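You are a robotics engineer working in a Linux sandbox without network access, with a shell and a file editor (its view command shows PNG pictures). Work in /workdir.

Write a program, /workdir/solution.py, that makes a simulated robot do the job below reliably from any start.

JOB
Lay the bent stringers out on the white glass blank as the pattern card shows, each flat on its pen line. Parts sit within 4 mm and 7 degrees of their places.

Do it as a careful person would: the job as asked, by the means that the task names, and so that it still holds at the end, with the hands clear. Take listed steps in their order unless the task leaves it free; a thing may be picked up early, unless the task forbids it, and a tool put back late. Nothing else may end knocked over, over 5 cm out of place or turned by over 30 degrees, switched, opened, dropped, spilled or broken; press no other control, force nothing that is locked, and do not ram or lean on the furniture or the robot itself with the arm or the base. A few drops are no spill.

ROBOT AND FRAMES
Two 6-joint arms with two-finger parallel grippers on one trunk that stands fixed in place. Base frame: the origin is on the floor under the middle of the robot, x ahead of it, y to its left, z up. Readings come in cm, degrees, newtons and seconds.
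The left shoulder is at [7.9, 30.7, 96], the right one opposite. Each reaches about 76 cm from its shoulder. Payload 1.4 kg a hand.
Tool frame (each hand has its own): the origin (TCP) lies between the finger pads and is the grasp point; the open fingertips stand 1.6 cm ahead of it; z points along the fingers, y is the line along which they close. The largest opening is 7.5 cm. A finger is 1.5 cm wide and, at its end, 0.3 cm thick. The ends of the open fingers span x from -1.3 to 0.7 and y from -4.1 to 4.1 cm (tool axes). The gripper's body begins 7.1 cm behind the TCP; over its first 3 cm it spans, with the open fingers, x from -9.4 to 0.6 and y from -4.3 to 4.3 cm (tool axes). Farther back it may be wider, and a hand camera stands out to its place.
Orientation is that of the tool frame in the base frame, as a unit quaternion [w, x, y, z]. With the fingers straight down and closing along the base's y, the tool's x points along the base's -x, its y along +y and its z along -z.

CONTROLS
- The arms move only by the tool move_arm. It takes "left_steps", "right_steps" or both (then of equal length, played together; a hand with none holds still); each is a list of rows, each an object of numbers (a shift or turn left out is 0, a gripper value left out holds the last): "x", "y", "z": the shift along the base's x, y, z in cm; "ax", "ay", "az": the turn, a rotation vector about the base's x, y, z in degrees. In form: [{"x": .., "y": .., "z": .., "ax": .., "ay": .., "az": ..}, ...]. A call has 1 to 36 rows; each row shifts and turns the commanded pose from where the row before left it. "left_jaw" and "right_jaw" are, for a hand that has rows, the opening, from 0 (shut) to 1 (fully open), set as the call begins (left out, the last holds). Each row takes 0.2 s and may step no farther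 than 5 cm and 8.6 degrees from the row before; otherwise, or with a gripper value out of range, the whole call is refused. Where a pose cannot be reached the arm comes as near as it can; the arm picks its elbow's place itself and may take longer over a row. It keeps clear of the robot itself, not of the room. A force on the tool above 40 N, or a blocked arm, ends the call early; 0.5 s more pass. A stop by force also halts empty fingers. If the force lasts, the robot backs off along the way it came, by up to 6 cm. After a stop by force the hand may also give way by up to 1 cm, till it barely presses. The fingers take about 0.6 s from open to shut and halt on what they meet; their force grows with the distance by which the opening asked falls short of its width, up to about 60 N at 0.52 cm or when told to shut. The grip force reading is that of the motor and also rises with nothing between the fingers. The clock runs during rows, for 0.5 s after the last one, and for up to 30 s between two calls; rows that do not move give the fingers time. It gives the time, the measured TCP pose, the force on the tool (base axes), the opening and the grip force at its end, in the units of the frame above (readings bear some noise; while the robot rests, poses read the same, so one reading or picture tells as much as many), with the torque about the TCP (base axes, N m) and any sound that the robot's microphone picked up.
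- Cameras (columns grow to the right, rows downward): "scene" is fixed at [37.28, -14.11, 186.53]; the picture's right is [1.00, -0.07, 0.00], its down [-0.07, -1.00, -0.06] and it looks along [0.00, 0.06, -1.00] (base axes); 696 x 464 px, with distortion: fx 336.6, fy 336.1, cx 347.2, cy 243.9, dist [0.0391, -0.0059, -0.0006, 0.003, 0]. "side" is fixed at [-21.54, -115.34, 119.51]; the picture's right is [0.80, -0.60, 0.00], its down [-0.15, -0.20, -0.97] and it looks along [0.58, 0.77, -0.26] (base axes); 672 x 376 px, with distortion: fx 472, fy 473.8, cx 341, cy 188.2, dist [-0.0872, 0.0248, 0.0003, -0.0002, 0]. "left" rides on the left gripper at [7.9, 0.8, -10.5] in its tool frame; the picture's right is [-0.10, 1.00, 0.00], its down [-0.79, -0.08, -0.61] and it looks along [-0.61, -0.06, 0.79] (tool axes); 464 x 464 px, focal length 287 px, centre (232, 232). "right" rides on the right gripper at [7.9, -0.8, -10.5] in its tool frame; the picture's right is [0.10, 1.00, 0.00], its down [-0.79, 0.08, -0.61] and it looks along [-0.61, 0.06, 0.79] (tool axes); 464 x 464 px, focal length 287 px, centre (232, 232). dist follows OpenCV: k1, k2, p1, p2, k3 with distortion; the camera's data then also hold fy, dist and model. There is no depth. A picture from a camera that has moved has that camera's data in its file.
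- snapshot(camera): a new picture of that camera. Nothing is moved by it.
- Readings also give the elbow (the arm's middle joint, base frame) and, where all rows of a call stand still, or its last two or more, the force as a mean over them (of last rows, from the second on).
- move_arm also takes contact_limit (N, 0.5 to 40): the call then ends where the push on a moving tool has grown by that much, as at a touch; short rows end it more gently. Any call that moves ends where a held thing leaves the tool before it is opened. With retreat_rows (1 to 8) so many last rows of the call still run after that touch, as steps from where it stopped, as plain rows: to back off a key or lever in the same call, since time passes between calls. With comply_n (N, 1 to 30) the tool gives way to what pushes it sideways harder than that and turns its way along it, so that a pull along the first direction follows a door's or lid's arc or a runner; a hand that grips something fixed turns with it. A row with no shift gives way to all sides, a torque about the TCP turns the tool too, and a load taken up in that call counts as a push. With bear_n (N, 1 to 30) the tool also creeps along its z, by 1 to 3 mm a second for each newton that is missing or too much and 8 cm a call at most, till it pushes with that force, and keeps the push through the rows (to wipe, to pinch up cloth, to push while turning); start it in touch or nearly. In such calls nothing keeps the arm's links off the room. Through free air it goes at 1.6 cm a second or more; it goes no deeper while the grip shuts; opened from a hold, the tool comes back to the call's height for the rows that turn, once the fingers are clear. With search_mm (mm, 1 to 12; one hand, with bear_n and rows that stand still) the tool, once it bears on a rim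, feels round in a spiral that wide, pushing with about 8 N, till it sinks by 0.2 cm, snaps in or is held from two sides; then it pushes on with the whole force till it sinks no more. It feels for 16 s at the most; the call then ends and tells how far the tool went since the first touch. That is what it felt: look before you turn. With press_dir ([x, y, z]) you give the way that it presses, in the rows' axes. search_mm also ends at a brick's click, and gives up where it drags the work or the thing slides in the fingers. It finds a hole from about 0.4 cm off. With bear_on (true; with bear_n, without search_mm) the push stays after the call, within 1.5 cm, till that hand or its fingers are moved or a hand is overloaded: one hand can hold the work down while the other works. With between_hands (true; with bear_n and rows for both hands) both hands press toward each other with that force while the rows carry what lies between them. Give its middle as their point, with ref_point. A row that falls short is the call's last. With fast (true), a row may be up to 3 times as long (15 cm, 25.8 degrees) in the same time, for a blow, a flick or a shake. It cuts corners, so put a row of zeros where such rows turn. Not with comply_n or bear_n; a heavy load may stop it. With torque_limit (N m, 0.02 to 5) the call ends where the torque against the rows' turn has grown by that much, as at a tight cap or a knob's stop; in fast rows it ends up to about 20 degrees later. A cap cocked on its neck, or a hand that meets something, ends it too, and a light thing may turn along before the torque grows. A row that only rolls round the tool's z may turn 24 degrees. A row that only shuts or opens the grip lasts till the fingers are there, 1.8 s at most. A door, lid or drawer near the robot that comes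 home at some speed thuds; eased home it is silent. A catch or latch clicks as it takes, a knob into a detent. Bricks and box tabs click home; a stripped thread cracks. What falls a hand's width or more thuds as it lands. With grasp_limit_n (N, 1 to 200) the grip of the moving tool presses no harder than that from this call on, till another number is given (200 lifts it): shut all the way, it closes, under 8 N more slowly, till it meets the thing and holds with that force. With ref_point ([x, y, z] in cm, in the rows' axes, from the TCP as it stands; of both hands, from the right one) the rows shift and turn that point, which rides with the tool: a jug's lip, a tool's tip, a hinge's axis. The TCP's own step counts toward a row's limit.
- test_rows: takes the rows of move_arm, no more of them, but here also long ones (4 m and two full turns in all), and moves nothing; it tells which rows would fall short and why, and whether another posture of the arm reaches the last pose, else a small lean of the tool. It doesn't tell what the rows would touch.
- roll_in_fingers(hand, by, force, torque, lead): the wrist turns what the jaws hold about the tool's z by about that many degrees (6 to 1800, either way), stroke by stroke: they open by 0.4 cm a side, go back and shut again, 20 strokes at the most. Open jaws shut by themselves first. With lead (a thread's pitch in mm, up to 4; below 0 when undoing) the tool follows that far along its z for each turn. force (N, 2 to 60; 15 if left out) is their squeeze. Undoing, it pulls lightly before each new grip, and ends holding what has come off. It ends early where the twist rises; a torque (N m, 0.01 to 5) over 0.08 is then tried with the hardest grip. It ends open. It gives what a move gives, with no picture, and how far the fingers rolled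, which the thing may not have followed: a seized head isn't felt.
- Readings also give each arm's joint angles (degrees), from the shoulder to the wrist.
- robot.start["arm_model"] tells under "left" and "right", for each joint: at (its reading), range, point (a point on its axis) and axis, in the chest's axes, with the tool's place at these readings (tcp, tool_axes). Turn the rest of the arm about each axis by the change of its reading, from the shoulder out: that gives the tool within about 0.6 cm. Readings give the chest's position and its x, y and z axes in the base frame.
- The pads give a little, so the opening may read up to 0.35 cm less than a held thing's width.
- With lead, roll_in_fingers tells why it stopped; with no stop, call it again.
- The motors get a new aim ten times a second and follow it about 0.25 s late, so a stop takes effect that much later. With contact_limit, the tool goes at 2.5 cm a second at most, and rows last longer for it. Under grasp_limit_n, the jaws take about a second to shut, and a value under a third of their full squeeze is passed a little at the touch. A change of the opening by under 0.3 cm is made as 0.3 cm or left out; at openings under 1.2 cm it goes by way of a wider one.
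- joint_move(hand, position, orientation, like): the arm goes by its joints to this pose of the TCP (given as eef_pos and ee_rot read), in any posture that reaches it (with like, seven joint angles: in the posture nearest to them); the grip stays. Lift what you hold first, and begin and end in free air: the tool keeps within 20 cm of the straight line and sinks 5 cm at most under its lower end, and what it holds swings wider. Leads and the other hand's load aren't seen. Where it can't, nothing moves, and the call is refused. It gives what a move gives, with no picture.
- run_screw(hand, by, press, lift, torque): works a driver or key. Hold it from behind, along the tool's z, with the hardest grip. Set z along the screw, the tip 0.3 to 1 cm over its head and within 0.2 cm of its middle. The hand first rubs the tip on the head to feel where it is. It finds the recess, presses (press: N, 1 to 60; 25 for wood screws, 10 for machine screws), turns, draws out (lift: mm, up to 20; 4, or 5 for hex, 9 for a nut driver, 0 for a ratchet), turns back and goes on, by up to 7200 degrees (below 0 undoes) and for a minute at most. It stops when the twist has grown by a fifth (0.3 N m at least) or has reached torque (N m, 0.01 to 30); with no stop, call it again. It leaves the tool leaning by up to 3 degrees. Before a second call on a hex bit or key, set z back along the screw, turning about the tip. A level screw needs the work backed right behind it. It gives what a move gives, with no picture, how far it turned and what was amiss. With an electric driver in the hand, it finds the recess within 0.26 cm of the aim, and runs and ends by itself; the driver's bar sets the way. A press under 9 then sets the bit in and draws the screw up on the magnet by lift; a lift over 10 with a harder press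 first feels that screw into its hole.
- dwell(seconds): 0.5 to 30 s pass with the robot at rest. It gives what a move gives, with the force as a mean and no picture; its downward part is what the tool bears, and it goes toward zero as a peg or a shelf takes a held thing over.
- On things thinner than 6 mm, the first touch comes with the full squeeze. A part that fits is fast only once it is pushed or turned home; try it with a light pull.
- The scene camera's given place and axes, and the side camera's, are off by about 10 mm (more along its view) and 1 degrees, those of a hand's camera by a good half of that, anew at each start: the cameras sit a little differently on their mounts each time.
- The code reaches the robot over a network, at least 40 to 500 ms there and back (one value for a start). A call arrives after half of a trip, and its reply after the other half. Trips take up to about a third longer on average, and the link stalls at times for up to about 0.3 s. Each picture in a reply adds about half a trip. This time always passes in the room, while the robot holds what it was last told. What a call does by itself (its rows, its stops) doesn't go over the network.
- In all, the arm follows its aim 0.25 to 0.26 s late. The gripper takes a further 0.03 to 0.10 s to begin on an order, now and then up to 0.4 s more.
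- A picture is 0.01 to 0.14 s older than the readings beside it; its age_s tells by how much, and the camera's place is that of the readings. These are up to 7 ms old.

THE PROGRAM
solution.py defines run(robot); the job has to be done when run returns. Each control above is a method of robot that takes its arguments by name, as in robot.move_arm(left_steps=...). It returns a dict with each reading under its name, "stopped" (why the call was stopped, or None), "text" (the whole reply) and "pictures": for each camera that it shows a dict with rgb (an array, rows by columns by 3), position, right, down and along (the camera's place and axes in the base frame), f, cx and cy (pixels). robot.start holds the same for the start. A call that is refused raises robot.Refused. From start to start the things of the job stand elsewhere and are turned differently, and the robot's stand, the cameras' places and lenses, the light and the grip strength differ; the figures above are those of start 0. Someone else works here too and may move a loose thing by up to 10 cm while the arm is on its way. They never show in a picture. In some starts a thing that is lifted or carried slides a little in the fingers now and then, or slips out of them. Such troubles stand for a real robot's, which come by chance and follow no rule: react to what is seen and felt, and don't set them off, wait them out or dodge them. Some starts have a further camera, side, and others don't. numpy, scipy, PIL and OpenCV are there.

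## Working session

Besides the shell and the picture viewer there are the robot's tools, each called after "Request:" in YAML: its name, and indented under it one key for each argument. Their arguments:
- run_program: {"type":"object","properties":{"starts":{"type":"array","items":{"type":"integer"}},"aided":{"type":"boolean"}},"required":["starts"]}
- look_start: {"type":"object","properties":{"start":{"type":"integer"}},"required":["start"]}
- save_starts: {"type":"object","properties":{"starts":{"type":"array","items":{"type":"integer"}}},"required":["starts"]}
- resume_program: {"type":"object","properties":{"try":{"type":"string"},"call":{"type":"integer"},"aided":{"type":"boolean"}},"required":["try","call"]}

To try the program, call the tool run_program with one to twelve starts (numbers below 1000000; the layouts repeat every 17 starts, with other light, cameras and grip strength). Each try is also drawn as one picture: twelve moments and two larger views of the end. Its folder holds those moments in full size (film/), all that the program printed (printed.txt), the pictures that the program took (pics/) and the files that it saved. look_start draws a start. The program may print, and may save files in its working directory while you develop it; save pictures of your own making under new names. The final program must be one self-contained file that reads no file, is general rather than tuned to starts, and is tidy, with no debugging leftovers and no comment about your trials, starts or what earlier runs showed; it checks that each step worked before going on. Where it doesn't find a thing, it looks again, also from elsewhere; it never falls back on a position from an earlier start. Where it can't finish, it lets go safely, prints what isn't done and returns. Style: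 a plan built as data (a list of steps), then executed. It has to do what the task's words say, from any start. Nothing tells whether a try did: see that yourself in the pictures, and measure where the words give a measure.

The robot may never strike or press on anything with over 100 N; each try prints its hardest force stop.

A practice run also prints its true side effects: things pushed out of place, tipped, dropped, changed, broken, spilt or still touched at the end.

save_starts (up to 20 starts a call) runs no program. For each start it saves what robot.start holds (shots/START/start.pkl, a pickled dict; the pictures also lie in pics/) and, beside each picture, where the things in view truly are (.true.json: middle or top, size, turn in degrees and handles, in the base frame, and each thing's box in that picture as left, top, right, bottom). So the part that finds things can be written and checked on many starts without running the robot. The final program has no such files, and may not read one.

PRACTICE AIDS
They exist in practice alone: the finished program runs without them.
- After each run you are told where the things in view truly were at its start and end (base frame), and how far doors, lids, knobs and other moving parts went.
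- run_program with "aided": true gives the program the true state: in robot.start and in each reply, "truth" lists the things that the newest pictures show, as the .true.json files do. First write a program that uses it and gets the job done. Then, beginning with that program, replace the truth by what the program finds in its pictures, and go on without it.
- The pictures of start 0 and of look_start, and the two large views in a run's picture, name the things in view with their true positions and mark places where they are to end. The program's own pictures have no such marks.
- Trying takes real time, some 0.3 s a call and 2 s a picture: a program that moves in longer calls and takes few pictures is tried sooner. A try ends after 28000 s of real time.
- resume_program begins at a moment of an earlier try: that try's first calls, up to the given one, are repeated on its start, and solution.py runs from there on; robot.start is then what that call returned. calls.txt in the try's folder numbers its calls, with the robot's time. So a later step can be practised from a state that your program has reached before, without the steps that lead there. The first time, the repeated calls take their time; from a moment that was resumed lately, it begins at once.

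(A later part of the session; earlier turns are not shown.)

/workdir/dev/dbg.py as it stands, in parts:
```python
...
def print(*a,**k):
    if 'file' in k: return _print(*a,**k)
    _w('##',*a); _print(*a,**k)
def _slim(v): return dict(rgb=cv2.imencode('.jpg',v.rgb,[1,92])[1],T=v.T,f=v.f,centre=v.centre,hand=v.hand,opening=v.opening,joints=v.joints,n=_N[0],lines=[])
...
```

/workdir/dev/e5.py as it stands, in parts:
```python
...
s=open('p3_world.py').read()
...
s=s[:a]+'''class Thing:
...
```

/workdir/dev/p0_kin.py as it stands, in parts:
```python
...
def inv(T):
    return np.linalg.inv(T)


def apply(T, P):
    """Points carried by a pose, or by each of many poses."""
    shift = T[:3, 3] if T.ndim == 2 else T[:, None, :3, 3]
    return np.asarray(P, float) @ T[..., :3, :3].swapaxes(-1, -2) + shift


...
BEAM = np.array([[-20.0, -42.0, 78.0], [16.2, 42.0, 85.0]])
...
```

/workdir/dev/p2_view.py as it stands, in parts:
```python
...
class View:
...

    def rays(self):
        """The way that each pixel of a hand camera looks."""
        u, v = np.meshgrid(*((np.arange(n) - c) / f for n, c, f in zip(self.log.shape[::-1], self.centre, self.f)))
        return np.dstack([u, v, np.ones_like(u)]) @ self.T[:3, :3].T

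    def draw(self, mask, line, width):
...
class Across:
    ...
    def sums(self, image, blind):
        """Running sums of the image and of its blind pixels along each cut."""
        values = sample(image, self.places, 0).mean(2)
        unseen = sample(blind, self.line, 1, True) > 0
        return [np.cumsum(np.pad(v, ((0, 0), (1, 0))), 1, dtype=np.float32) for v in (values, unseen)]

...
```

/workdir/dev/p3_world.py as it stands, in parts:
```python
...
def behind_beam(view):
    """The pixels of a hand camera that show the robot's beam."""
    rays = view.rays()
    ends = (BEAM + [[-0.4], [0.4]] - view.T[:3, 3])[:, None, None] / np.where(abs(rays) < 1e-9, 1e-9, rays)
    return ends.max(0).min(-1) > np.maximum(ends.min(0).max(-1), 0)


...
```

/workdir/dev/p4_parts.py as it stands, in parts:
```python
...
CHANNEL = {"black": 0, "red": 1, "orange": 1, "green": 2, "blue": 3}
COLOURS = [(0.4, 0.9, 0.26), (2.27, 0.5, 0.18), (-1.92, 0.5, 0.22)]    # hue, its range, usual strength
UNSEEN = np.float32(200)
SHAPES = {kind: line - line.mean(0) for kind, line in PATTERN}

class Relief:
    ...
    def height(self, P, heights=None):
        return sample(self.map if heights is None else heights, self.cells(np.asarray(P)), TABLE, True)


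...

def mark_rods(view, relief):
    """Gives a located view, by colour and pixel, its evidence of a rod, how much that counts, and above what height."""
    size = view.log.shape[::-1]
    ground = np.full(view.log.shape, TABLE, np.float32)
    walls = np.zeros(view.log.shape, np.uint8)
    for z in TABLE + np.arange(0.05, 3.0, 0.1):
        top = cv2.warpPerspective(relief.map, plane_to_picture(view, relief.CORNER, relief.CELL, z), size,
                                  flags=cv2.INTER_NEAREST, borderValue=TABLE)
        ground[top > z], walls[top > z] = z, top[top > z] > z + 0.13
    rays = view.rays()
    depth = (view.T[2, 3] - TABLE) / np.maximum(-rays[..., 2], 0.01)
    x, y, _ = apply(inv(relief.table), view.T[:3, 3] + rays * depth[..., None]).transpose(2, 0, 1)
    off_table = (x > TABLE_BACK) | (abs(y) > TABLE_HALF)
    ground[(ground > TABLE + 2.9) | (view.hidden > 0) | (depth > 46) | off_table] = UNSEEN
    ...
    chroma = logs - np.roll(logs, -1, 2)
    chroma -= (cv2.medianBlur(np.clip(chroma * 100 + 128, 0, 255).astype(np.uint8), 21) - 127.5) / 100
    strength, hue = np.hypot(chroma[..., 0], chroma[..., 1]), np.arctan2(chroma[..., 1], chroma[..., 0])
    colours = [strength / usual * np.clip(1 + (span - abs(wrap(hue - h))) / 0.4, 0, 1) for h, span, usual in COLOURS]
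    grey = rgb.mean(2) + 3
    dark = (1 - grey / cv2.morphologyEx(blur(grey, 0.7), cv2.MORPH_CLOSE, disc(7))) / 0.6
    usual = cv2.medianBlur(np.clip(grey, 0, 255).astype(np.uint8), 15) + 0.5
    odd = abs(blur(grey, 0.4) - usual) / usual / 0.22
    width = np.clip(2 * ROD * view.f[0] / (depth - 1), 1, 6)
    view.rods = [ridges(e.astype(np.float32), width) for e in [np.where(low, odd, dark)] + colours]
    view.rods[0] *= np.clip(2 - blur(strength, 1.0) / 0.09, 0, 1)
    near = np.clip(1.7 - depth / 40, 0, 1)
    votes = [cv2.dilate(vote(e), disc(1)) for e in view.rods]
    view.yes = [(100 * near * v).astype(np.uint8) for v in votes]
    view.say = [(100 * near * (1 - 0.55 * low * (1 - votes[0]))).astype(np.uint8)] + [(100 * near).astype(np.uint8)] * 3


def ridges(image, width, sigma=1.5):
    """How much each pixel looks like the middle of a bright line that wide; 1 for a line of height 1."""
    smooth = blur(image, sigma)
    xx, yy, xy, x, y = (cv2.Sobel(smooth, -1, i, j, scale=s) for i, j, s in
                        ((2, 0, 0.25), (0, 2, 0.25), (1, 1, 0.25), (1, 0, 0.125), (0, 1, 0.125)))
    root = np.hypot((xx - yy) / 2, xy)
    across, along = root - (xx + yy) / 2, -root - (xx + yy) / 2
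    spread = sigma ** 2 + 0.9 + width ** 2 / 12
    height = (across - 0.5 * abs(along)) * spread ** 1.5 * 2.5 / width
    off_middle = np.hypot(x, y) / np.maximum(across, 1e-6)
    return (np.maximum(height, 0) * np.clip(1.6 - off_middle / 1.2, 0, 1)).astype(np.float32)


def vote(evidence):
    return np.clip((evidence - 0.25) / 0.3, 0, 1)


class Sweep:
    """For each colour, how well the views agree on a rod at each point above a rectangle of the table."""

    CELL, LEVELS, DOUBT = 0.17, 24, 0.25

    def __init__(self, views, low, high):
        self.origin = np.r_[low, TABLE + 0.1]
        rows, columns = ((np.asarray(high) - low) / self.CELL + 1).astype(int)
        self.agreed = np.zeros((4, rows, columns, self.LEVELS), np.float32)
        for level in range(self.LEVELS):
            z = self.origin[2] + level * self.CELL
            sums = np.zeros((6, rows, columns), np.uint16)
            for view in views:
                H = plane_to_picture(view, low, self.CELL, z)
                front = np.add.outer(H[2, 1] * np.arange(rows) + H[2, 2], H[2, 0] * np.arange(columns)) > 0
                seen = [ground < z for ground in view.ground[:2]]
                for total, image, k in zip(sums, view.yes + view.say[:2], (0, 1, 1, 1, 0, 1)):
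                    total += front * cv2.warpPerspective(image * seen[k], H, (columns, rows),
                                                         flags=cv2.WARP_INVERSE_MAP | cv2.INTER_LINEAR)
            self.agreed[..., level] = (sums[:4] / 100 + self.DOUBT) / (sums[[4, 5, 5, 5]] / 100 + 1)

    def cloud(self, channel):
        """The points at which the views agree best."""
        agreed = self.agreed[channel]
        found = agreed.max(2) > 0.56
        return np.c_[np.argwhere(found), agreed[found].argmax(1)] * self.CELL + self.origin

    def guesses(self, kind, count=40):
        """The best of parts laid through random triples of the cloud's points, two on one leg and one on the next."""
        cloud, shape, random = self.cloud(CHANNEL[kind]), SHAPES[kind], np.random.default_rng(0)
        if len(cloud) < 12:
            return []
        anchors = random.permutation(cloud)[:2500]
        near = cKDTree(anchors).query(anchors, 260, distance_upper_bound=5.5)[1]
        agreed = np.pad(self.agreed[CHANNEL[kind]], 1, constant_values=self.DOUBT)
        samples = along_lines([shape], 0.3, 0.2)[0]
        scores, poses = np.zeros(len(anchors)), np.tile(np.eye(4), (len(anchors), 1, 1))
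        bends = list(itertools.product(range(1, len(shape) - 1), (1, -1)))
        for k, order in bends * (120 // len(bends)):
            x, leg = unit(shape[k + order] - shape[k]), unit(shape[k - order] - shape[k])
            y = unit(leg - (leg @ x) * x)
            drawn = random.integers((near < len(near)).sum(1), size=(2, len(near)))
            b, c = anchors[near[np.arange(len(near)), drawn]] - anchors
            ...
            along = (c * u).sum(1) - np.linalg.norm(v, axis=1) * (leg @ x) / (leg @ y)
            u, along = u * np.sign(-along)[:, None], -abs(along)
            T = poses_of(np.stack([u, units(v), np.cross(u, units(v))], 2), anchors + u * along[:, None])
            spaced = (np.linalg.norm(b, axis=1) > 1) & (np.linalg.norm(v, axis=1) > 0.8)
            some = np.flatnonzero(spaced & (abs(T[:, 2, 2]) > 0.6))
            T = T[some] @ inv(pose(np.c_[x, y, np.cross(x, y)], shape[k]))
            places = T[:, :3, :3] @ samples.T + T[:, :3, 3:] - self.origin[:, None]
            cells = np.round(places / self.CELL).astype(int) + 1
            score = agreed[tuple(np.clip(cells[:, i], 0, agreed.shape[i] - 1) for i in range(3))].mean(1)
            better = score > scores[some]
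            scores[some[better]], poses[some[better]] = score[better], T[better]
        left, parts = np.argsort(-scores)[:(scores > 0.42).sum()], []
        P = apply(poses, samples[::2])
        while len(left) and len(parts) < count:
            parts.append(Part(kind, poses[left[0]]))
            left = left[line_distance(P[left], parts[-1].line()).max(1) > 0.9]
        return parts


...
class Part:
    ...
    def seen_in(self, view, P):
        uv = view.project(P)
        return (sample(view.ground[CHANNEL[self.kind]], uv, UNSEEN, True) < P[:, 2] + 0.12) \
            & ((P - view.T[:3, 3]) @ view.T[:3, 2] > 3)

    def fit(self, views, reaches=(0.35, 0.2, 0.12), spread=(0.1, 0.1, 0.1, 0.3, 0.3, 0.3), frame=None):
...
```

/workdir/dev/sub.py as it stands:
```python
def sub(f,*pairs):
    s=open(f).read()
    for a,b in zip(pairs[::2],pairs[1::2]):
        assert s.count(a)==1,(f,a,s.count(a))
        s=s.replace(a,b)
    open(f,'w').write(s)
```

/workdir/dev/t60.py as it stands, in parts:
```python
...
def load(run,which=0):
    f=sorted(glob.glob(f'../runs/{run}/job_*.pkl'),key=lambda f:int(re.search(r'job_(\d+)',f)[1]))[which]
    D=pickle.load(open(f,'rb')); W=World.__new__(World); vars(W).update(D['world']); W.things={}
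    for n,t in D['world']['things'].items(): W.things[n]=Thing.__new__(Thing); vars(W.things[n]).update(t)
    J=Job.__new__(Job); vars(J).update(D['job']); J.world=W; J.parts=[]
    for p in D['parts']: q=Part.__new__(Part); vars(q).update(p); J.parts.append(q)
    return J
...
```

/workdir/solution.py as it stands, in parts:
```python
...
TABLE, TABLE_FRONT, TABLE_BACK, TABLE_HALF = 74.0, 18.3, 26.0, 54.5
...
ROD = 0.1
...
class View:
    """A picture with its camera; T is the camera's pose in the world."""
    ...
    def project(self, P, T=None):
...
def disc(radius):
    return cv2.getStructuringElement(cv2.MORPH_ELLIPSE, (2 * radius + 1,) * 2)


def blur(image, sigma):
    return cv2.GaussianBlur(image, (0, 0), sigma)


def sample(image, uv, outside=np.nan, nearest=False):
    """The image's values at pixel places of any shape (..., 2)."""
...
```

View /workdir/dev/m.png

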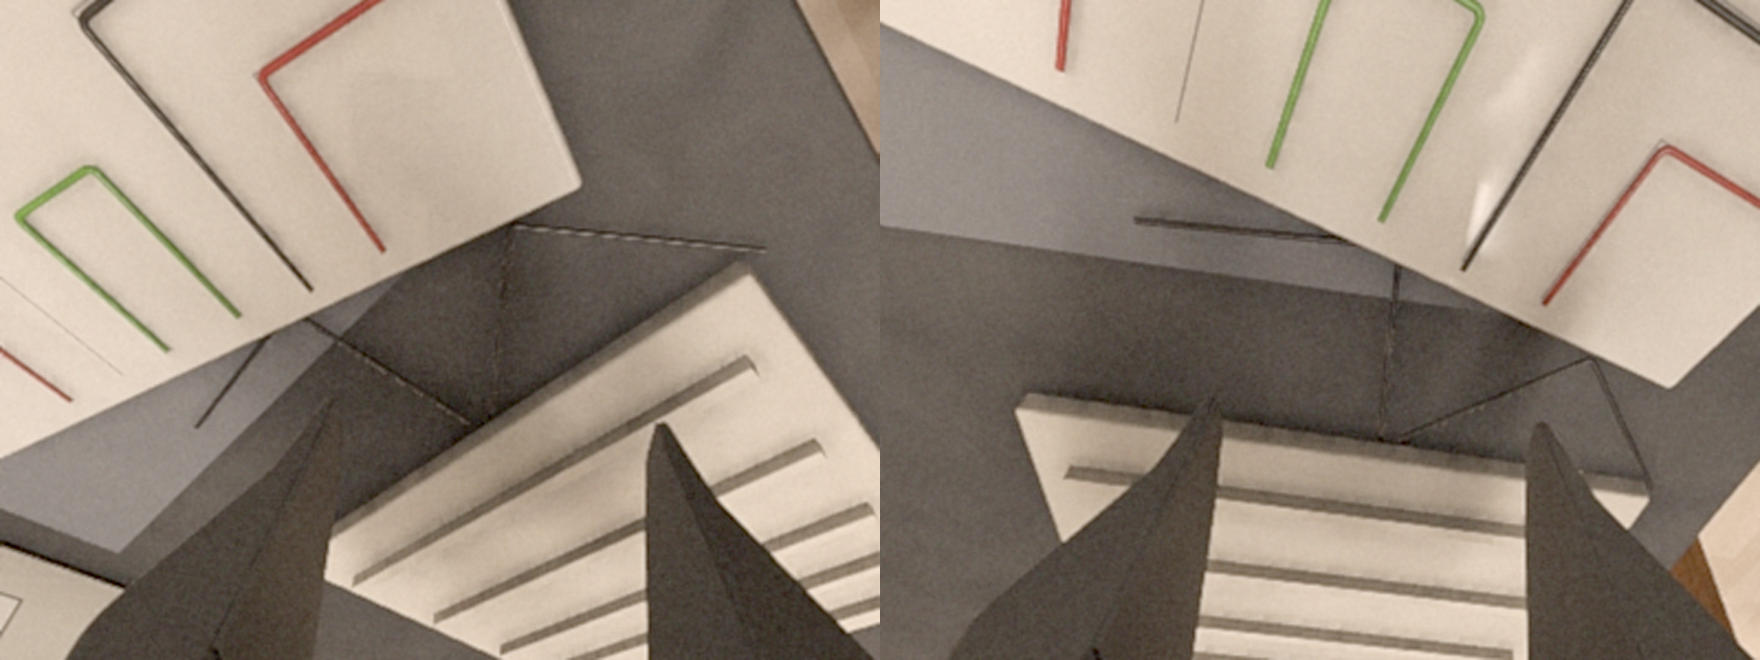

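```bash
cd /workdir/dev; ls ../shots | tr '\n' ' '; ls ../shots/10 ../shots/10/pics; python3 -c "
import json,glob
d=json.load(open(glob.glob('../shots/10/pics/*scene.true.json')[0]))
for t in (d if isinstance(d,list) else d.get('things',d)): print(t)
" | cut -c1-260; cat dbg.py; cat g1.py g3.py; cat build.sh final.sh; ls ../runs | tr '\n' ' '; df -h /workdir | tail -1
```

```text
0 1 10 11 12 13 14 15 16 2 3 4 5 6 7 8 9 ../shots/10:
pics
start.pkl

../shots/10/pics:
000_left.json
000_left.png
000_left.true.json
000_right.json
000_right.png
000_right.true.json
000_scene.json
000_scene.png
000_scene.true.json
000_side.json
000_side.png
000_side.true.json
{'name': 'white glass blank', 'centre': [42.8, -11.5, 74.7], 'size': [22.4, 22.4, 0.6], 'yaw': -18.0, 'tilt': 1, 'foot_top_z': [74.1, 75.2], 'box': [294, 185, 443, 332]}
{'name': 'long corner stringer', 'centre': [47.2, 2.3, 74.2], 'size': [7.0, 7.0, 0.2], 'yaw': 2.0, 'tilt': 2, 'foot_top_z': [74.0, 74.5], 'box': [391, 290, 435, 316]}
{'name': 'long corner stringer', 'centre': [46.3, -5.4, 75.2], 'size': [7.0, 7.0, 0.2], 'yaw': 151.0, 'tilt': 1, 'foot_top_z': [75.0, 75.3], 'box': [362, 281, 406, 309]}
{'name': 'long corner stringer', 'centre': [37.9, 6.4, 74.1], 'size': [7.0, 7.0, 0.2], 'yaw': 40.0, 'tilt': 0, 'foot_top_z': [74.0, 74.2], 'box': [433, 264, 465, 300]}
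{'name': 'long corner stringer', 'centre': [53.2, 21.9, 75.8], 'size': [7.0, 7.0, 0.2], 'yaw': -47.0, 'tilt': 0, 'foot_top_z': [75.7, 75.9], 'box': [460, 364, 501, 398]}
{'name': 'hook stringer', 'centre': [38.8, 10.7, 75.8], 'size': [6.4, 2.6, 0.2], 'yaw': -91.0, 'tilt': 0, 'foot_top_z': [75.7, 75.9], 'box': [459, 283, 485, 310]}
{'name': 'hook stringer', 'centre': [46.8, 10.5, 75.8], 'size': [6.4, 2.6, 0.2], 'yaw': -91.0, 'tilt': 0, 'foot_top_z': [75.7, 75.9], 'box': [439, 315, 465, 342]}
{'name': 'short corner stringer', 'centre': [52.8, -57.1, 74.1], 'size': [4.6, 4.6, 0.2], 'yaw': -108.0, 'tilt': 0, 'foot_top_z': [74.0, 74.2], 'box': [161, 172, 178, 201]}
{'name': 'short corner stringer', 'centre': [39.6, -29.0, 74.9], 'size': [4.6, 4.6, 0.2], 'yaw': 119.0, 'tilt': 23, 'foot_top_z': [74.0, 75.9], 'box': [295, 191, 315, 214]}
{'name': 'short corner stringer', 'centre': [34.3, -22.6, 74.2], 'size': [4.6, 4.6, 0.2], 'yaw': 11.0, 'tilt': 4, 'foot_top_z': [74.0, 74.5], 'box': [331, 184, 358, 204]}
{'name': 'short corner stringer', 'centre': [51.1, -33.2, 75.8], 'size': [4.6, 4.6, 0.2], 'yaw': -47.0, 'tilt': 0, 'foot_top_z': [75.7, 75.9], 'box': [248, 225, 273, 246]}
{'name': 'square loop stringer', 'centre': [31.6, -49.9, 74.6], 'size': [4.8, 3.0, 0.2], 'yaw': -140.0, 'tilt': 21, 'foot_top_z': [73.6, 75.7], 'box': [236, 112, 251, 130]}
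{'name': 'zigzag stringer', 'centre': [46.6, -44.7, 75.8], 'size': [6.7, 2.3, 0.3], 'yaw': -92.0, 'tilt': 0, 'foot_top_z': [75.7, 75.9], 'box': [215, 179, 241, 199]}
{'name': 'zigzag stringer', 'centre': [51.4, -44.8, 75.8], 'size': [6.7, 2.3, 0.3], 'yaw': -92.0, 'tilt': 0, 'foot_top_z': [75.7, 75.9], 'box': [203, 198, 229, 218]}
{'name': 'ribbed cooling slab', 'centre': [43.2, -39.6, 74.8], 'size': [22.4, 21.6, 1.7], 'yaw': -92.0, 'tilt': 0, 'foot_top_z': [74.0, 75.7], 'box': [184, 122, 316, 262]}
{'name': 'ribbed cooling slab', 'centre': [44.7, 17.4, 74.8], 'size': [22.4, 21.6, 1.7], 'yaw': -92.0, 'tilt': 0, 'foot_top_z': [74.0, 75.7], 'box': [408, 266, 555, 412]}


# ---- development log
import pickle, time
np.set_printoptions(precision=2,suppress=True,linewidth=200)
_LOG=open('debug.txt','w'); _T0=time.time(); _N=[0]; _VIEWS=[]; _FIT=['']; _REP=[]
_NAMES={'long corner stringer':'black','short corner stringer':'red','hook stringer':'orange','square loop stringer':'green','zigzag stringer':'blue'}
def _w(*a): print(f"[{_N[0]}]",*a,file=_LOG,flush=True)
_print=print
def print(*a,**k):
    if 'file' in k: return _print(*a,**k)
    _w('##',*a); _print(*a,**k)
def _slim(v): return dict(rgb=cv2.imencode('.jpg',v.rgb,[1,92])[1],T=v.T,f=v.f,centre=v.centre,hand=v.hand,opening=v.opening,joints=v.joints,n=_N[0],lines=[])
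def _c(p): return p.T[:3,3].round(1)
def note(tag,*a):
    if tag=='look': _VIEWS.append(_slim(a[0])); _VIEWS[-1]['tag']='look'; _VIEWS[-1]['fit']={'blank':_FIT[0]}; _VIEWS[-1]['slack']=a[0].slack
    elif tag=='locate':
        f=a[1].fit; _FIT[0]=f"{f['blank'][0]}/{f['blank'][1]}"
        for n in MOVABLE:
            mv=gap(_JOB[0].world.pose(n),_JOB[0].world.pose(n,a[1].x))[0]
            if astray(*f[n],40,.6) or mv>.3: _w(f'   weak {n} {f[n][0]}/{f[n][1]} slack {a[0].slack} mv {mv:.1f}')
    elif tag=='check':
        job=a[0]; _w('CHECK',len(job.laid()),' '.join(f'{t}:{m[0]:.2f}/{m[1]:.0f}' for t,p in job.laid().items() for m in [misfit(p,job.line(t))]))
    elif tag=='parts':
        job,views=a; _w('PARTS',len(job.parts),len(views),' '.join(f"{p.kind[:3]}{_c(p)}{p.merit:.2f}" for p in job.parts if not hasattr(p,'_m')))
        for p in job.parts: p._m=p.merit
        if len(views)<13:
            for v in views: _VIEWS.append(_slim(v)); _VIEWS[-1]['tag']='scan'; _VIEWS[-1]['lines']=[p.line() for p in job.parts]
    elif tag=='pick':
        job,m,share,g=a; _VIEWS[-1]['tag']='pick'; _VIEWS[-1]['lines']=[m.part.line()]
        _w(f"PICK v{len(_VIEWS)-1} {m.part.kind} {_c(m.part)} ->{m.goal.target} {m.hand} cost {m.cost:.1f} open {m.opening} pr {m.pressed} z {m.tool[:3,2]} share {share:.2f} moved {g[0]:.2f} {g[1]:.1f} t={time.time()-_T0:.0f}")
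    elif tag=='shut':
        arm,tool=a; _w(f"  shut w {arm.opening:.2f} off {apply(inv(tool),arm.tool()[:3,3])} F {arm.force.round(0)}")
    elif tag=='hover':
        arm,share,off,g,grip=a; _VIEWS[-1]['tag']='hover'; _VIEWS[-1]['lines']=[p.line() for p in _JOB[0].parts]
        _w(f"  hover v{len(_VIEWS)-1} share {share:.2f} off {off} ang {g[1]:.1f} grip {grip[:3,3]} n {grip[:3,2]} F {arm.force.round(0)} sl {_VIEWS[-1]['slack']} {_VIEWS[-1]['fit']['blank']}")
    elif tag=='laid':
        job,m,share=a; _VIEWS[-1]['tag']='laid'; _VIEWS[-1]['lines']=[p.line() for p in job.parts]
        _w(f"  laid v{len(_VIEWS)-1} share {share:.2f}",'' if m.goal.target is None else np.round(misfit(m.part,job.line(m.goal.target)),2),len(job.laid()))
    elif tag=='blank':
        k,B,out,up=a; t=''; rb=_JOB[0].robot
        if 'truth' in rb.start and k.inset:
            T=rb.snapshot(camera='scene')['truth']; T=T if isinstance(T,list) else T['things']; x=[t for t in T if 'blank' in t['name']][0]; t=f"TRUE {x['centre']} {x['yaw']} tilt {x['tilt']}"
        _w('blank',B[:3,3].round(1),f"roll {np.degrees(squared(B)[2,1]):.0f} out {out:.1f}",*[f"| {(-d).round(1)} {np.degrees(rotvec(m.tool()[:3,:3]@k.hold(m,B,0,0)[:3,:3].T)).round(0)} F{m.force.round(0)}" for m,d in zip(k.pitches,k.lacks(B,0))],t)
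    elif tag=='end':
        job=a[0]; _w('END',len(job.laid()),job.world.pose('blank')[:3,3],f"t={time.time()-_T0:.0f}")
    else: _w(tag,*a)
    if tag in ('STEP','end') and _JOB[0].blank is not None:
        import copy; j=copy.copy(_JOB[0]); j.robot=None; j.arms={}; j.held=None; j.relief=None; w=j.world=copy.copy(j.world); w.tips={}
        try: pickle.dump(dict(world={k:({n:vars(t) for n,t in v.items()} if k=='things' else v) for k,v in vars(w).items()},parts=[vars(p) for p in j.parts],job={k:v for k,v in vars(j).items() if k not in ('world','parts')}),open(f'job_{_N[0]}.pkl','wb'))
        except Exception as e: _w('nopickle',e)
_JOB=[None]; _init=Job.__init__
def _i(self,robot): _JOB[0]=self; _init(self,robot)
Job.__init__=_i
class _R:
    def __init__(s,r): s._r=r; s.start=r.start; s.Refused=r.Refused
    def __getattr__(s,k):
        f=getattr(s._r,k)
        def g(**o):
            _N[0]+=1; r=f(**o)
            _REP.append((k,o,{q:({c:{x:y for x,y in p.items() if x!='rgb'} for c,p in v.items()} if q=='pictures' else v) for q,v in r.items()},{h:m.command for h,m in _JOB[0].arms.items()}))
            return r
        return g
_run=run
def run(robot):
    for h in SIDE:
        if h not in robot.start['pictures']: robot.start['pictures'][h]=robot.snapshot(camera=h)['pictures'][h]
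    try: _run(_R(robot))
    finally:
        pickle.dump(_VIEWS,open('views.pkl','wb')); pickle.dump((robot.start,_REP),open('replies.pkl','wb'))
        j=_JOB[0]; pickle.dump(dict(parts=[(p.kind,p.T) for p in j.parts],x=j.world.x,blank=j.world.pose('blank')),open('end.pkl','wb'))
"""g1.py RUN... : replays runs and dumps the inputs of every Job.locate"""
import sys,os,pickle,numpy as np,cv2,copy,glob
from multiprocessing import Pool
from replay import Stop,load
class Robot:
    class Refused(Exception): pass
    def __init__(s,run):
        s.start,s.R=pickle.load(open(run+'/replies.pkl','rb')); s.n=0
        s.pics=sorted((f for f in glob.glob(run+'/pics/*.png') if not os.path.basename(f).startswith('000')),key=lambda f:int(os.path.basename(f).split('_')[0]))
    def __getattr__(s,k):
        def f(**o):
            if s.n>=len(s.R) or s.R[s.n][0]!=k: raise Stop(f'{s.n} {k}')
            r=copy.deepcopy(s.R[s.n][2]); s.n+=1
            if k=='snapshot':
                fl=s.pics.pop(0); p=r['pictures'][o['camera']]; s.pic={**p,'rgb':fl,'call':s.n}; p['rgb']=cv2.imread(fl)[...,::-1].copy()
            return r
        return f
def job(name):
    cv2.setNumThreads(1); run='/workdir/runs/'+name; os.makedirs('/tmp/rp/'+name,exist_ok=True); os.chdir('/tmp/rp/'+name); sys.stdout=open('out.txt','w')
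    m=load(run+'/solution.py'); rb=Robot(run); ev=[]; pic,loc=m.Arm.picture,m.World.locate
    def picture(self):
        v=pic(self); v.src=dict(pic=rb.pic,hand=v.hand,opening=v.opening); return v
    def locate(self,view,trials,rods=()):
        if trials is not m.TRIALS: return loc(self,view,trials,rods)
        w={k:copy.deepcopy({n:vars(t) for n,t in v.items()} if k=='things' else dict.fromkeys(v) if k=='tips' else v) for k,v in vars(self).items()}
        fix=loc(self,view,trials,rods); ev.append(dict(view.src,world=w,rods=rods,T=view.T,fit=fix.fit,n=rb.n)); return fix
    m.Arm.picture,m.World.locate=picture,locate
    try: m.run(rb); res='end'
    except Stop as e: res=f'stop {e}'
    pickle.dump(ev,open('/tmp/rp/'+name+'.g','wb')); sys.stdout=sys.__stdout__
    return f'{name} {res} of {len(rb.R)}, {len(ev)} events'
if __name__=='__main__':
    with Pool(2,maxtasksperchild=1) as p:
        for s in p.imap(job,sys.argv[1:]): print(s,flush=True)
"""g3.py RUN LAST [solution]: memory while replaying"""
import sys,os,resource,time,cv2
from g1 import Robot,Stop,load
run='/workdir/runs/'+sys.argv[1]; os.makedirs('/tmp/rp/x',exist_ok=True); sol=os.path.abspath(sys.argv[3]) if len(sys.argv)>3 else run+'/solution.py'; os.chdir('/tmp/rp/x')
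m=load(sol); rb=Robot(run); rb.R=rb.R[:int(sys.argv[2])]
def mem(): return resource.getrusage(resource.RUSAGE_SELF).ru_maxrss//1024
last=[mem()]; print('start',last)
def wrap(o,n):
    f=getattr(o,n)
    def g(*a,**k):
        r=f(*a,**k)
        return r
    setattr(o,n,g)
import inspect
for n,o in list(vars(m).items()):
    if inspect.isclass(o) and o.__module__==m.__name__:
        for k,v in list(vars(o).items()):
            if inspect.isfunction(v) and not k.startswith('__new') and n not in ('_R',): wrap(o,k)
    elif inspect.isfunction(o) and o.__module__==m.__name__ and n!='run': wrap(m,n)
try: m.run(rb)
except Stop as e: print('stop',e,mem())
#!/bin/bash
# build.sh [extra files]: library -> lib.py ; library + extra -> ../solution.py
cd /workdir/dev; cat p[0-9]_*.py > lib.py; cat lib.py "$@" > ../solution.py
#!/bin/bash
# final.sh: the library without its log hooks -> ../solution.py
cd /workdir/dev; cat p[0-9]_*.py > lib.py
python3 - <<'PY'
import re
s=open('lib.py').read()
s=s.replace('def note(*a):\n    pass\n\n\n','')
s=re.sub(r'^ +note\(.*\)\n','',s,flags=re.M)
assert 'note(' not in s
compile(s,'solution.py','exec')
open('../solution.py','w').write(s)
PY
002_start1 003_start0 004_start10 004_start6 005_start0 005_start1 005_start10 005_start15 005_start2 005_start3 005_start8 005_start9 006_start13 007_start13 007_start8 008_start13 008_start8 009_start0 009_start1 009_start2 009_start3 009_start4 009_start5 009_start6 009_start7 010_start10 010_start11 010_start12 010_start14 010_start15 010_start16 010_start9 011_start13 012_start13 013_start2 014_start2 015_start2 016_start0 017_start13 017_start3 018_start3 018_start9 019_start17 019_start18 019_start19 019_start23 019_start25 019_start27 019_start28 019_start32 020_start17 020_start18 021_start18 022_start18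 023_start32 024_start38 024_start42 025_start39 025_start41 025_start44 025_start46 025_start48 025_start50 026_start34 026_start35 026_start36 026_start37 026_start43 026_start49 027_start34 027_start35 027_start36 027_start43 028_start51 028_start52 028_start53 028_start54 028_start55 028_start56 028_start57 028_start58 029_start59 029_start60 029_start61 029_start62 029_start63 029_start64 029_start65 029_start66 029_start67 030_start13 030_start16 030_start3 030_start4 031_start68 031_start69 031_start70 031_start71 031_start72 031_start73 032_start74 032_start75 032_start76 032_start77 032_start78 032_start79 033_start68 033_start77 034_start80 034_start81 034_start82 034_start83 034_start84 034_start85 035_start86 035_start87 035_start88 035_start89 035_start90 035_start91 035_start92 035_start93 035_start94 035_start95 035_start96 /dev/vda        252G  9.0G   73G  12% /
```

```bash
cd /workdir/dev; export OMP_NUM_THREADS=1 OPENBLAS_NUM_THREADS=1; sed -n 1,30p p0_kin.py; grep -n "view\.\(rods\|ground\|yes\|say\|log\|rgb\|blind\|glare\|hidden\)" p*.py | grep -v "^probe" | cut -c1-170; python3 -c "
import resource
def m(): return resource.getrusage(resource.RUSAGE_SELF).ru_maxrss//1024
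import numpy; print(m())
import cv2; print(m())
from scipy.optimize import linprog,linear_sum_assignment; print(m())
from scipy.spatial import cKDTree; from scipy.spatial.transform import Rotation; print(m())"; cat replay.py; time python3 g3.py 033_start77 100
```

```text
"""Lays the bent stringers on the pen lines of the glass blank.

The hand cameras survey the table. The edges of the blank, slabs, mat and card tell where each picture was truly
taken from, and so how far the soft arms are off their readings. The stringers are found in 3D from several views.
Each is pinched across a leg, carried over its line, aimed by the camera, let go and measured. If the blank lies on
stringers, both hands set it aside and put it back afterwards. Lengths are in cm, and angles in radians unless told.
"""
import contextlib
import itertools
import math
from collections import namedtuple

import cv2
import numpy as np
from scipy.optimize import linear_sum_assignment, linprog
from scipy.spatial import cKDTree
from scipy.spatial.transform import Rotation


def note(*a):
    pass


# ---------------------------------------------------------------- geometry


def rot(v):
    return cv2.Rodrigues(np.asarray(v, float))[0]


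p2_view.py:77:            top = sample(view.log, uv)
p2_view.py:78:            top[sample(view.hidden, uv, 1, True) > 0] = np.nan
p3_world.py:152:        view.hidden = cv2.dilate(mask, disc(margin))
p3_world.py:174:            show = (sample(view.blind, view.project(P, T), 1, True) == 0) & ((P - T[:3, 3]) @ T[:3, 2] > 3) & (far < 55)
p3_world.py:184:                sums = cut.sums(view.log, view.blind)
p3_world.py:191:                least, response = cut.band(cut.sums(-view.log, view.blind), width)
p3_world.py:194:            glare = sample(view.glare, cut.uv, 0, True) > 0
p3_world.py:259:        view.blind = view.hidden.copy()
p3_world.py:261:            view.draw(view.blind, line, round(0.7 * view.f[0] / np.linalg.norm(line.mean(0) - view.T[:3, 3])))
p3_world.py:325:            crops = [view.rgb[v - 30:v + 30, u - 30:u + 30].astype(np.float32).mean(2) for view in views]
p3_world.py:344:            step = sample(view.log, inner) - sample(view.log, outer)
p3_world.py:345:            step[(sample(view.hidden, inner, 1, True) > 0) | (sample(view.hidden, outer, 1, True) > 0)] = np.nan
p4_parts.py:51:    size = view.log.shape[::-1]
p4_parts.py:52:    ground = np.full(view.log.shape, TABLE, np.float32)
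p4_parts.py:53:    walls = np.zeros(view.log.shape, np.uint8)
p4_parts.py:62:    ground[(ground > TABLE + 2.9) | (view.hidden > 0) | (depth > 46) | off_table] = UNSEEN
p4_parts.py:66:    view.ground = [np.where(cv2.dilate(walls | (steps & low), disc(2)) > 0, UNSEEN, ground)] + [ground] * 3
p4_parts.py:68:    rgb = view.rgb.astype(np.float32)
p4_parts.py:79:    view.rods = [ridges(e.astype(np.float32), width) for e in [np.where(low, odd, dark)] + colours]
p4_parts.py:80:    view.rods[0] *= np.clip(2 - blur(strength, 1.0) / 0.09, 0, 1)
p4_parts.py:82:    votes = [cv2.dilate(vote(e), disc(1)) for e in view.rods]
p4_parts.py:83:    view.yes = [(100 * near * v).astype(np.uint8) for v in votes]
p4_parts.py:84:    view.say = [(100 * near * (1 - 0.55 * low * (1 - votes[0]))).astype(np.uint8)] + [(100 * near).astype(np.uint8)] * 3
p4_parts.py:119:                seen = [ground < z for ground in view.ground[:2]]
p4_parts.py:120:                for total, image, k in zip(sums, view.yes + view.say[:2], (0, 1, 1, 1, 0, 1)):
p4_parts.py:229:        return (sample(view.ground[CHANNEL[self.kind]], uv, UNSEEN, True) < P[:, 2] + 0.12) \
p4_parts.py:247:                response = sample(view.rods[CHANNEL[self.kind]], cut.places, 0).mean(2)
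p4_parts.py:263:        evidence = blur(cv2.dilate(vote(view.rods[CHANNEL[self.kind]]), disc(1)), 1.0)
p4_parts.py:264:        evidence[view.hidden > 0] = 0.5
p4_parts.py:281:                sums += [show * sample(image, uv, 0) / 100 for image in (view.yes[k], view.say[k])]
p4_parts.py:295:    taken = [np.zeros(view.log.shape, np.uint8) for view in views]
27
42
88
88
"""replay.py run [last call]: feeds a run's recorded replies to its own solution.py; dumps every locate's inputs."""
import sys,os,glob,pickle,importlib.util,numpy as np,cv2,copy
from multiprocessing import Pool
class Stop(BaseException): pass
class Robot:
    class Refused(Exception): pass
    def __init__(s,run,last):
        s.start,s.R=pickle.load(open(run+'/replies.pkl','rb')); s.n=0; s.last=min(last,len(s.R)); s.bad=0
        s.pics=sorted((f for f in glob.glob(run+'/pics/*.png') if not os.path.basename(f).startswith('000')),key=lambda f:int(os.path.basename(f).split('_')[0]))
    def __getattr__(s,k):
        def f(**o):
            if s.n>=s.last or s.R[s.n][0]!=k: raise Stop(f'{s.n} {k}')
            r=copy.deepcopy(s.R[s.n][2]); s.n+=1
            if k=='snapshot':
                s.file=s.pics.pop(0); p=r['pictures'][o['camera']]; p['rgb']=cv2.imread(s.file)[...,::-1].copy(); s.pic={**p,'rgb':s.file,'call':s.n}
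            return r
        return f
def load(path):
    spec=importlib.util.spec_from_file_location('lib',path); m=importlib.util.module_from_spec(spec); sys.modules['lib']=m; spec.loader.exec_module(m); return m
def job(name):
    cv2.setNumThreads(1)
    run='/workdir/runs/'+name; os.makedirs('/tmp/rp/'+name,exist_ok=True); os.chdir('/tmp/rp/'+name)
    sys.stdout=open('out.txt','w')
    m=load(run+'/solution.py'); rb=Robot(run,10**6); ev=[]
    pic,loc,put,bw=m.Arm.picture,m.Job.locate,m.World.put,m.build_world
    def picture(self):
        v=pic(self); v.src=dict(pic=rb.pic,hand=v.hand,opening=v.opening); return v
    def locate(self,view):
        rods=[(p.kind,m.inv(self.blank)@p.T,p.T,p.stale) for p in self.parts]
        W=self.world; before=dict(x=W.x.copy(),P=W.P.copy(),blank=W.things['blank'].base.copy())
        ok=loc(self,view); ev.append(dict(view.src,rods=rods,ok=ok,T=view.T,B=W.pose('blank'),before=before,n=rb.n)); return ok
    def build(world,views):
        ev.append(dict(survey=[v.src for v in views],layout={n:world.pose(n) for n in world.things},mounts=world.nominal)); bw(world,views)
        ev[-1]['world']=pickle.dumps(world)
    m.Arm.picture,m.Job.locate,m.build_world=picture,locate,build
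    try: m.run(rb); res='end'
    except Stop as e: res=f'stop {e}'
    pickle.dump(ev,open('/tmp/rp/'+name+'.pkl','wb')); sys.stdout=sys.__stdout__
    return f'{name} {res} of {len(rb.R)}, {len(ev)} events'
if __name__=='__main__':
    with Pool(2,maxtasksperchild=1) as p:
        for s in p.imap(job,sys.argv[1:]): print(s,flush=True)
start [107]
3 project peak MB 143 now 139
58 box_distance peak MB 169 now 169
64 behind_beam peak MB 195 now 195
64 wrap peak MB 225 now 225
64 ridges peak MB 251 now 251
64 ridges peak MB 277 now 277
64 ridges peak MB 303 now 303
64 ridges peak MB 329 now 329
64 ridges peak MB 355 now 355
64 ridges peak MB 381 now 381
64 ridges peak MB 408 now 408
64 ridges peak MB 434 now 434
64 plane_to_picture peak MB 509 now 509
Trouble: the blank is not where it was
stop 100 move_arm 528
real	0m54.044s
user	0m55.049s
sys	0m2.438s
```

```bash
cd /workdir/dev; export OMP_NUM_THREADS=1 OPENBLAS_NUM_THREADS=1; mkdir -p bak/c7; cp p[0-9]_*.py dbg.py bak/c7/; python3 - <<'E'
from sub import sub
f='p4_parts.py'
sub(f,'''UNSEEN = np.float32(200)
''','''UNSEEN, FINE = np.float32(200), 50
''')
sub(f,'''def mark_rods(view, relief):
    """Gives a located view, by colour and pixel, its evidence of a rod, how much that counts, and above what height."""
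    size = view.log.shape[::-1]
    ground = np.full(view.log.shape, TABLE, np.float32)
    walls = np.zeros(view.log.shape, np.uint8)
''','''def packed(image, scale):
    return np.clip(image * scale + 0.5, 0, 255).astype(np.uint8)


def mark_rods(view, relief):
    """Turns a located view's picture into evidence of rods by colour, how much that counts, and above what height."""
    size = view.hidden.shape[::-1]
    ground = np.full(view.hidden.shape, TABLE, np.float32)
    walls = np.zeros(view.hidden.shape, np.uint8)
''')
sub(f,'''    view.ground = [np.where(cv2.dilate(walls | (steps & low), disc(2)) > 0, UNSEEN, ground)] + [ground] * 3
''','''    plain = np.where(cv2.dilate(walls | (steps & low), disc(2)) > 0, UNSEEN, ground)
    view.ground = [packed(plain - TABLE, FINE)] + [packed(ground - TABLE, FINE)] * 3
''')
sub(f,'''    view.rods = [ridges(e.astype(np.float32), width) for e in [np.where(low, odd, dark)] + colours]
    view.rods[0] *= np.clip(2 - blur(strength, 1.0) / 0.09, 0, 1)
    near = np.clip(1.7 - depth / 40, 0, 1)
    votes = [cv2.dilate(vote(e), disc(1)) for e in view.rods]
    view.yes = [(100 * near * v).astype(np.uint8) for v in votes]
    view.say = [(100 * near * (1 - 0.55 * low * (1 - votes[0]))).astype(np.uint8)] + [(100 * near).astype(np.uint8)] * 3
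''','''    rods = [ridges(e.astype(np.float32), width) for e in [np.where(low, odd, dark)] + colours]
    rods[0] *= np.clip(2 - blur(strength, 1.0) / 0.09, 0, 1)
    near = np.clip(1.7 - depth / 40, 0, 1)
    votes = [cv2.dilate(vote(e), disc(1)) for e in rods]
    view.rods, view.yes = [packed(e, FINE) for e in rods], [packed(near * v, 100) for v in votes]
    view.say = [packed(near * (1 - 0.55 * low * (1 - votes[0])), 100)] + [packed(near, 100)] * 3
    del view.rgb, view.log, view.glare, view.blind
''')
sub(f,"self.LEVELS), np.float32)","self.LEVELS), np.float16)")
sub(f,"seen = [ground < z for ground in view.ground[:2]]","seen = [ground < FINE * (z - TABLE) for ground in view.ground[:2]]")
sub(f,"for i in range(3))].mean(1)","for i in range(3))].mean(1, float)")
sub(f,'''        uv = view.project(P)
        return (sample(view.ground[CHANNEL[self.kind]], uv, UNSEEN, True) < P[:, 2] + 0.12) \\
            & ((P - view.T[:3, 3]) @ view.T[:3, 2] > 3)
''','''        ground = sample(view.ground[CHANNEL[self.kind]], view.project(P), 255, True)
        return (ground < np.minimum(FINE * (P[:, 2] + 0.12 - TABLE), 255)) & ((P - view.T[:3, 3]) @ view.T[:3, 2] > 3)
''')
sub(f,"cut.places, 0).mean(2)\n                offset","cut.places, 0).mean(2) / FINE\n                offset")
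sub(f,"vote(view.rods[CHANNEL[self.kind]]), disc(1))","vote(view.rods[CHANNEL[self.kind]] / np.float32(FINE)), disc(1))")
sub(f,"np.zeros(view.log.shape, np.uint8) for view","np.zeros_like(view.hidden) for view")
f='dbg.py'
sub(f,"def _slim(v): return dict(rgb=cv2.imencode('.jpg',v.rgb,[1,92])[1],","_vi=View.__init__\ndef _v(s,p): _vi(s,p); s.jpg=cv2.imencode('.jpg',s.rgb,[1,92])[1]\nView.__init__=_v\ndef _slim(v): return dict(rgb=v.jpg,")
E
grep -n "log.shape" p*.py; awk 'length>120' p[0-9]_*.py; ./build.sh dbg.py; time python3 g3.py 033_start77 70 ../solution.py; cut -c1-700 /tmp/rp/x/debug.txt | grep PARTS;  grep -m1 PARTS ../runs/033_start77/debug.txt
```

```text
p2_view.py:37:        u, v = np.meshgrid(*((np.arange(n) - c) / f for n, c, f in zip(self.log.shape[::-1], self.centre, self.f)))
start [107]
3 project peak MB 144 now 140
58 box_distance peak MB 171 now 171
64 behind_beam peak MB 197 now 172
64 wrap peak MB 227 now 227
64 ridges peak MB 253 now 253
64 apply peak MB 281 now 281
64 plane_to_picture peak MB 326 now 326
stop 70 move_arm 327
[64] PARTS 13 30 bla[48.9 18.8 75.8]1.00 bla[ 46.6 -14.5  75.1]0.97 bla[54.1 20.8 75.2]0.94 gre[ 33.4 -32.7  74.8]1.00 gre[ 41.7 -31.3  74.8]0.98 red[ 51.9 -36.8  75.8]1.00 red[ 51.8 -11.7  74.4]1.00 blu[ 53.6 -48.3  75.8]1.00 blu[ 48.8 -48.4  75.8]1.00 ora[34.1 11.  75.9]1.00 ora[42.   9.4 75.8]1.00 red[ 52.  -16.1  74.3]0.81 red[46.6 -4.7 74.4]0.73
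[64] PARTS 13 30 bla[48.9 18.8 75.8]1.00 bla[ 46.6 -14.5  75.1]0.97 bla[54.2 20.7 75.2]0.96 gre[ 33.4 -32.7  74.8]1.00 gre[ 41.6 -31.3  74.8]1.00 red[ 51.9 -36.8  75.8]1.00 red[ 51.8 -11.7  74.4]1.00 blu[ 53.6 -48.3  75.8]1.00 blu[ 48.8 -48.5  75.8]1.00 ora[34.1 11.  75.9]1.00 ora[42.   9.4 75.8]1.00 red[ 52.  -16.1  74.4]0.81 red[46.6 -4.7 74.4]0.73
real	0m51.366s
user	0m52.557s
sys	0m2.442s
```

```bash
cd /workdir/dev; export OMP_NUM_THREADS=1 OPENBLAS_NUM_THREADS=1; python3 - <<'E'
from sub import sub
f='p4_parts.py'
sub(f,'''    rays = view.rays()
    depth = (view.T[2, 3] - TABLE) / np.maximum(-rays[..., 2], 0.01)
    x, y, _ = apply(inv(relief.table), view.T[:3, 3] + rays * depth[..., None]).transpose(2, 0, 1)
''','''    rays, eye = view.rays(relief.table), apply(inv(relief.table), view.T[:3, 3]).tolist()
    depth = float(view.T[2, 3] - TABLE) / np.maximum(-rays[..., 2], 0.01)
    x, y = (eye[k] + rays[..., k] * depth for k in (0, 1))
''')
sub(f,"width = np.clip(2 * ROD * view.f[0] / (depth - 1), 1, 6)","width = np.clip(2 * ROD * float(view.f[0]) / (depth - 1), 1, 6)")
sub(f,"[ridges(e.astype(np.float32), width) for e","[ridges(e, width) for e")
sub(f,"    return (np.maximum(height, 0) * np.clip(1.6 - off_middle / 1.2, 0, 1)).astype(np.float32)","    return np.maximum(height, 0) * np.clip(1.6 - off_middle / 1.2, 0, 1)")
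sub(f,"np.float16)","np.uint8)")
sub(f,"self.agreed[..., level] = (sums[:4] / 100 + self.DOUBT) / (sums[[4, 5, 5, 5]] / 100 + 1)","self.agreed[..., level] = packed((sums[:4] / 100 + self.DOUBT) / (sums[[4, 5, 5, 5]] / 100 + 1), self.FULL)")
sub(f,"CELL, LEVELS, DOUBT = 0.17, 24, 0.25","CELL, LEVELS, DOUBT, FULL = 0.17, 24, 0.25, 252")
sub(f,"found = agreed.max(2) > 0.56","found = agreed.max(2) > 0.56 * self.FULL")
sub(f,"constant_values=self.DOUBT)","constant_values=round(self.DOUBT * self.FULL))")
sub(f,"for i in range(3))].mean(1, float)","for i in range(3))].mean(1)")
sub(f,"(scores > 0.42).sum()","(scores > 0.42 * self.FULL).sum()")
f='p2_view.py'
sub(f,'''    def rays(self):
        """The way that each pixel of a hand camera looks."""
        u, v = np.meshgrid(*((np.arange(n) - c) / f for n, c, f in zip(self.log.shape[::-1], self.centre, self.f)))
        return np.dstack([u, v, np.ones_like(u)]) @ self.T[:3, :3].T
''','''    def rays(self, frame):
        """The way that each pixel of a hand camera looks, in the axes of a frame."""
        u, v = np.meshgrid(*((np.arange(n) - c) / f for n, c, f in zip(self.log.shape[::-1], self.centre, self.f)))
        return np.dstack([u, v, np.ones_like(u)]).astype(np.float32) @ np.float32(self.T[:3, :3].T @ frame[:3, :3])
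''')
f='p3_world.py'
sub(f,'''    rays = view.rays()
    ends = (BEAM + [[-0.4], [0.4]] - view.T[:3, 3])[:, None, None] / np.where''','''    rays = view.rays(np.eye(4))
    ends = np.float32(BEAM + [[-0.4], [0.4]] - view.T[:3, 3])[:, None, None] / np.where''')
E
awk 'length>120' p[0-9]_*.py; grep -n "def wrap" -A2 p0_kin.py; python3 -c "import numpy; print(numpy.__version__)"; ./build.sh dbg.py; time python3 g3.py 033_start77 70 ../solution.py; cut -c1-700 /tmp/rp/x/debug.txt | grep PARTS
```

```text
113:def wrap(a):
114-    return (a + np.pi) % (2 * np.pi) - np.pi
115-
2.3.5
start [107]
3 project peak MB 144 now 140
58 box_distance peak MB 170 now 170
64 project peak MB 196 now 196
64 blur peak MB 222 now 222
64 ridges peak MB 249 now 249
64 ridges peak MB 276 now 276
stop 70 move_arm 296
[64] PARTS 13 30 bla[48.9 18.8 75.8]1.00 bla[ 46.6 -14.5  75.2]0.98 bla[54.2 20.7 75.2]0.95 gre[ 33.4 -32.7  74.8]1.00 gre[ 41.7 -31.3  74.8]0.99 red[ 51.9 -36.8  75.8]1.00 red[ 51.8 -11.7  74.4]1.00 blu[ 53.6 -48.3  75.8]1.00 blu[ 48.8 -48.4  75.8]1.00 ora[42.   9.4 75.8]1.00 ora[34.1 11.  75.9]1.00 red[ 52.  -16.1  74.3]0.81 red[46.5 -4.7 74.4]0.73
real	0m48.905s
user	0m50.253s
sys	0m2.194s
```

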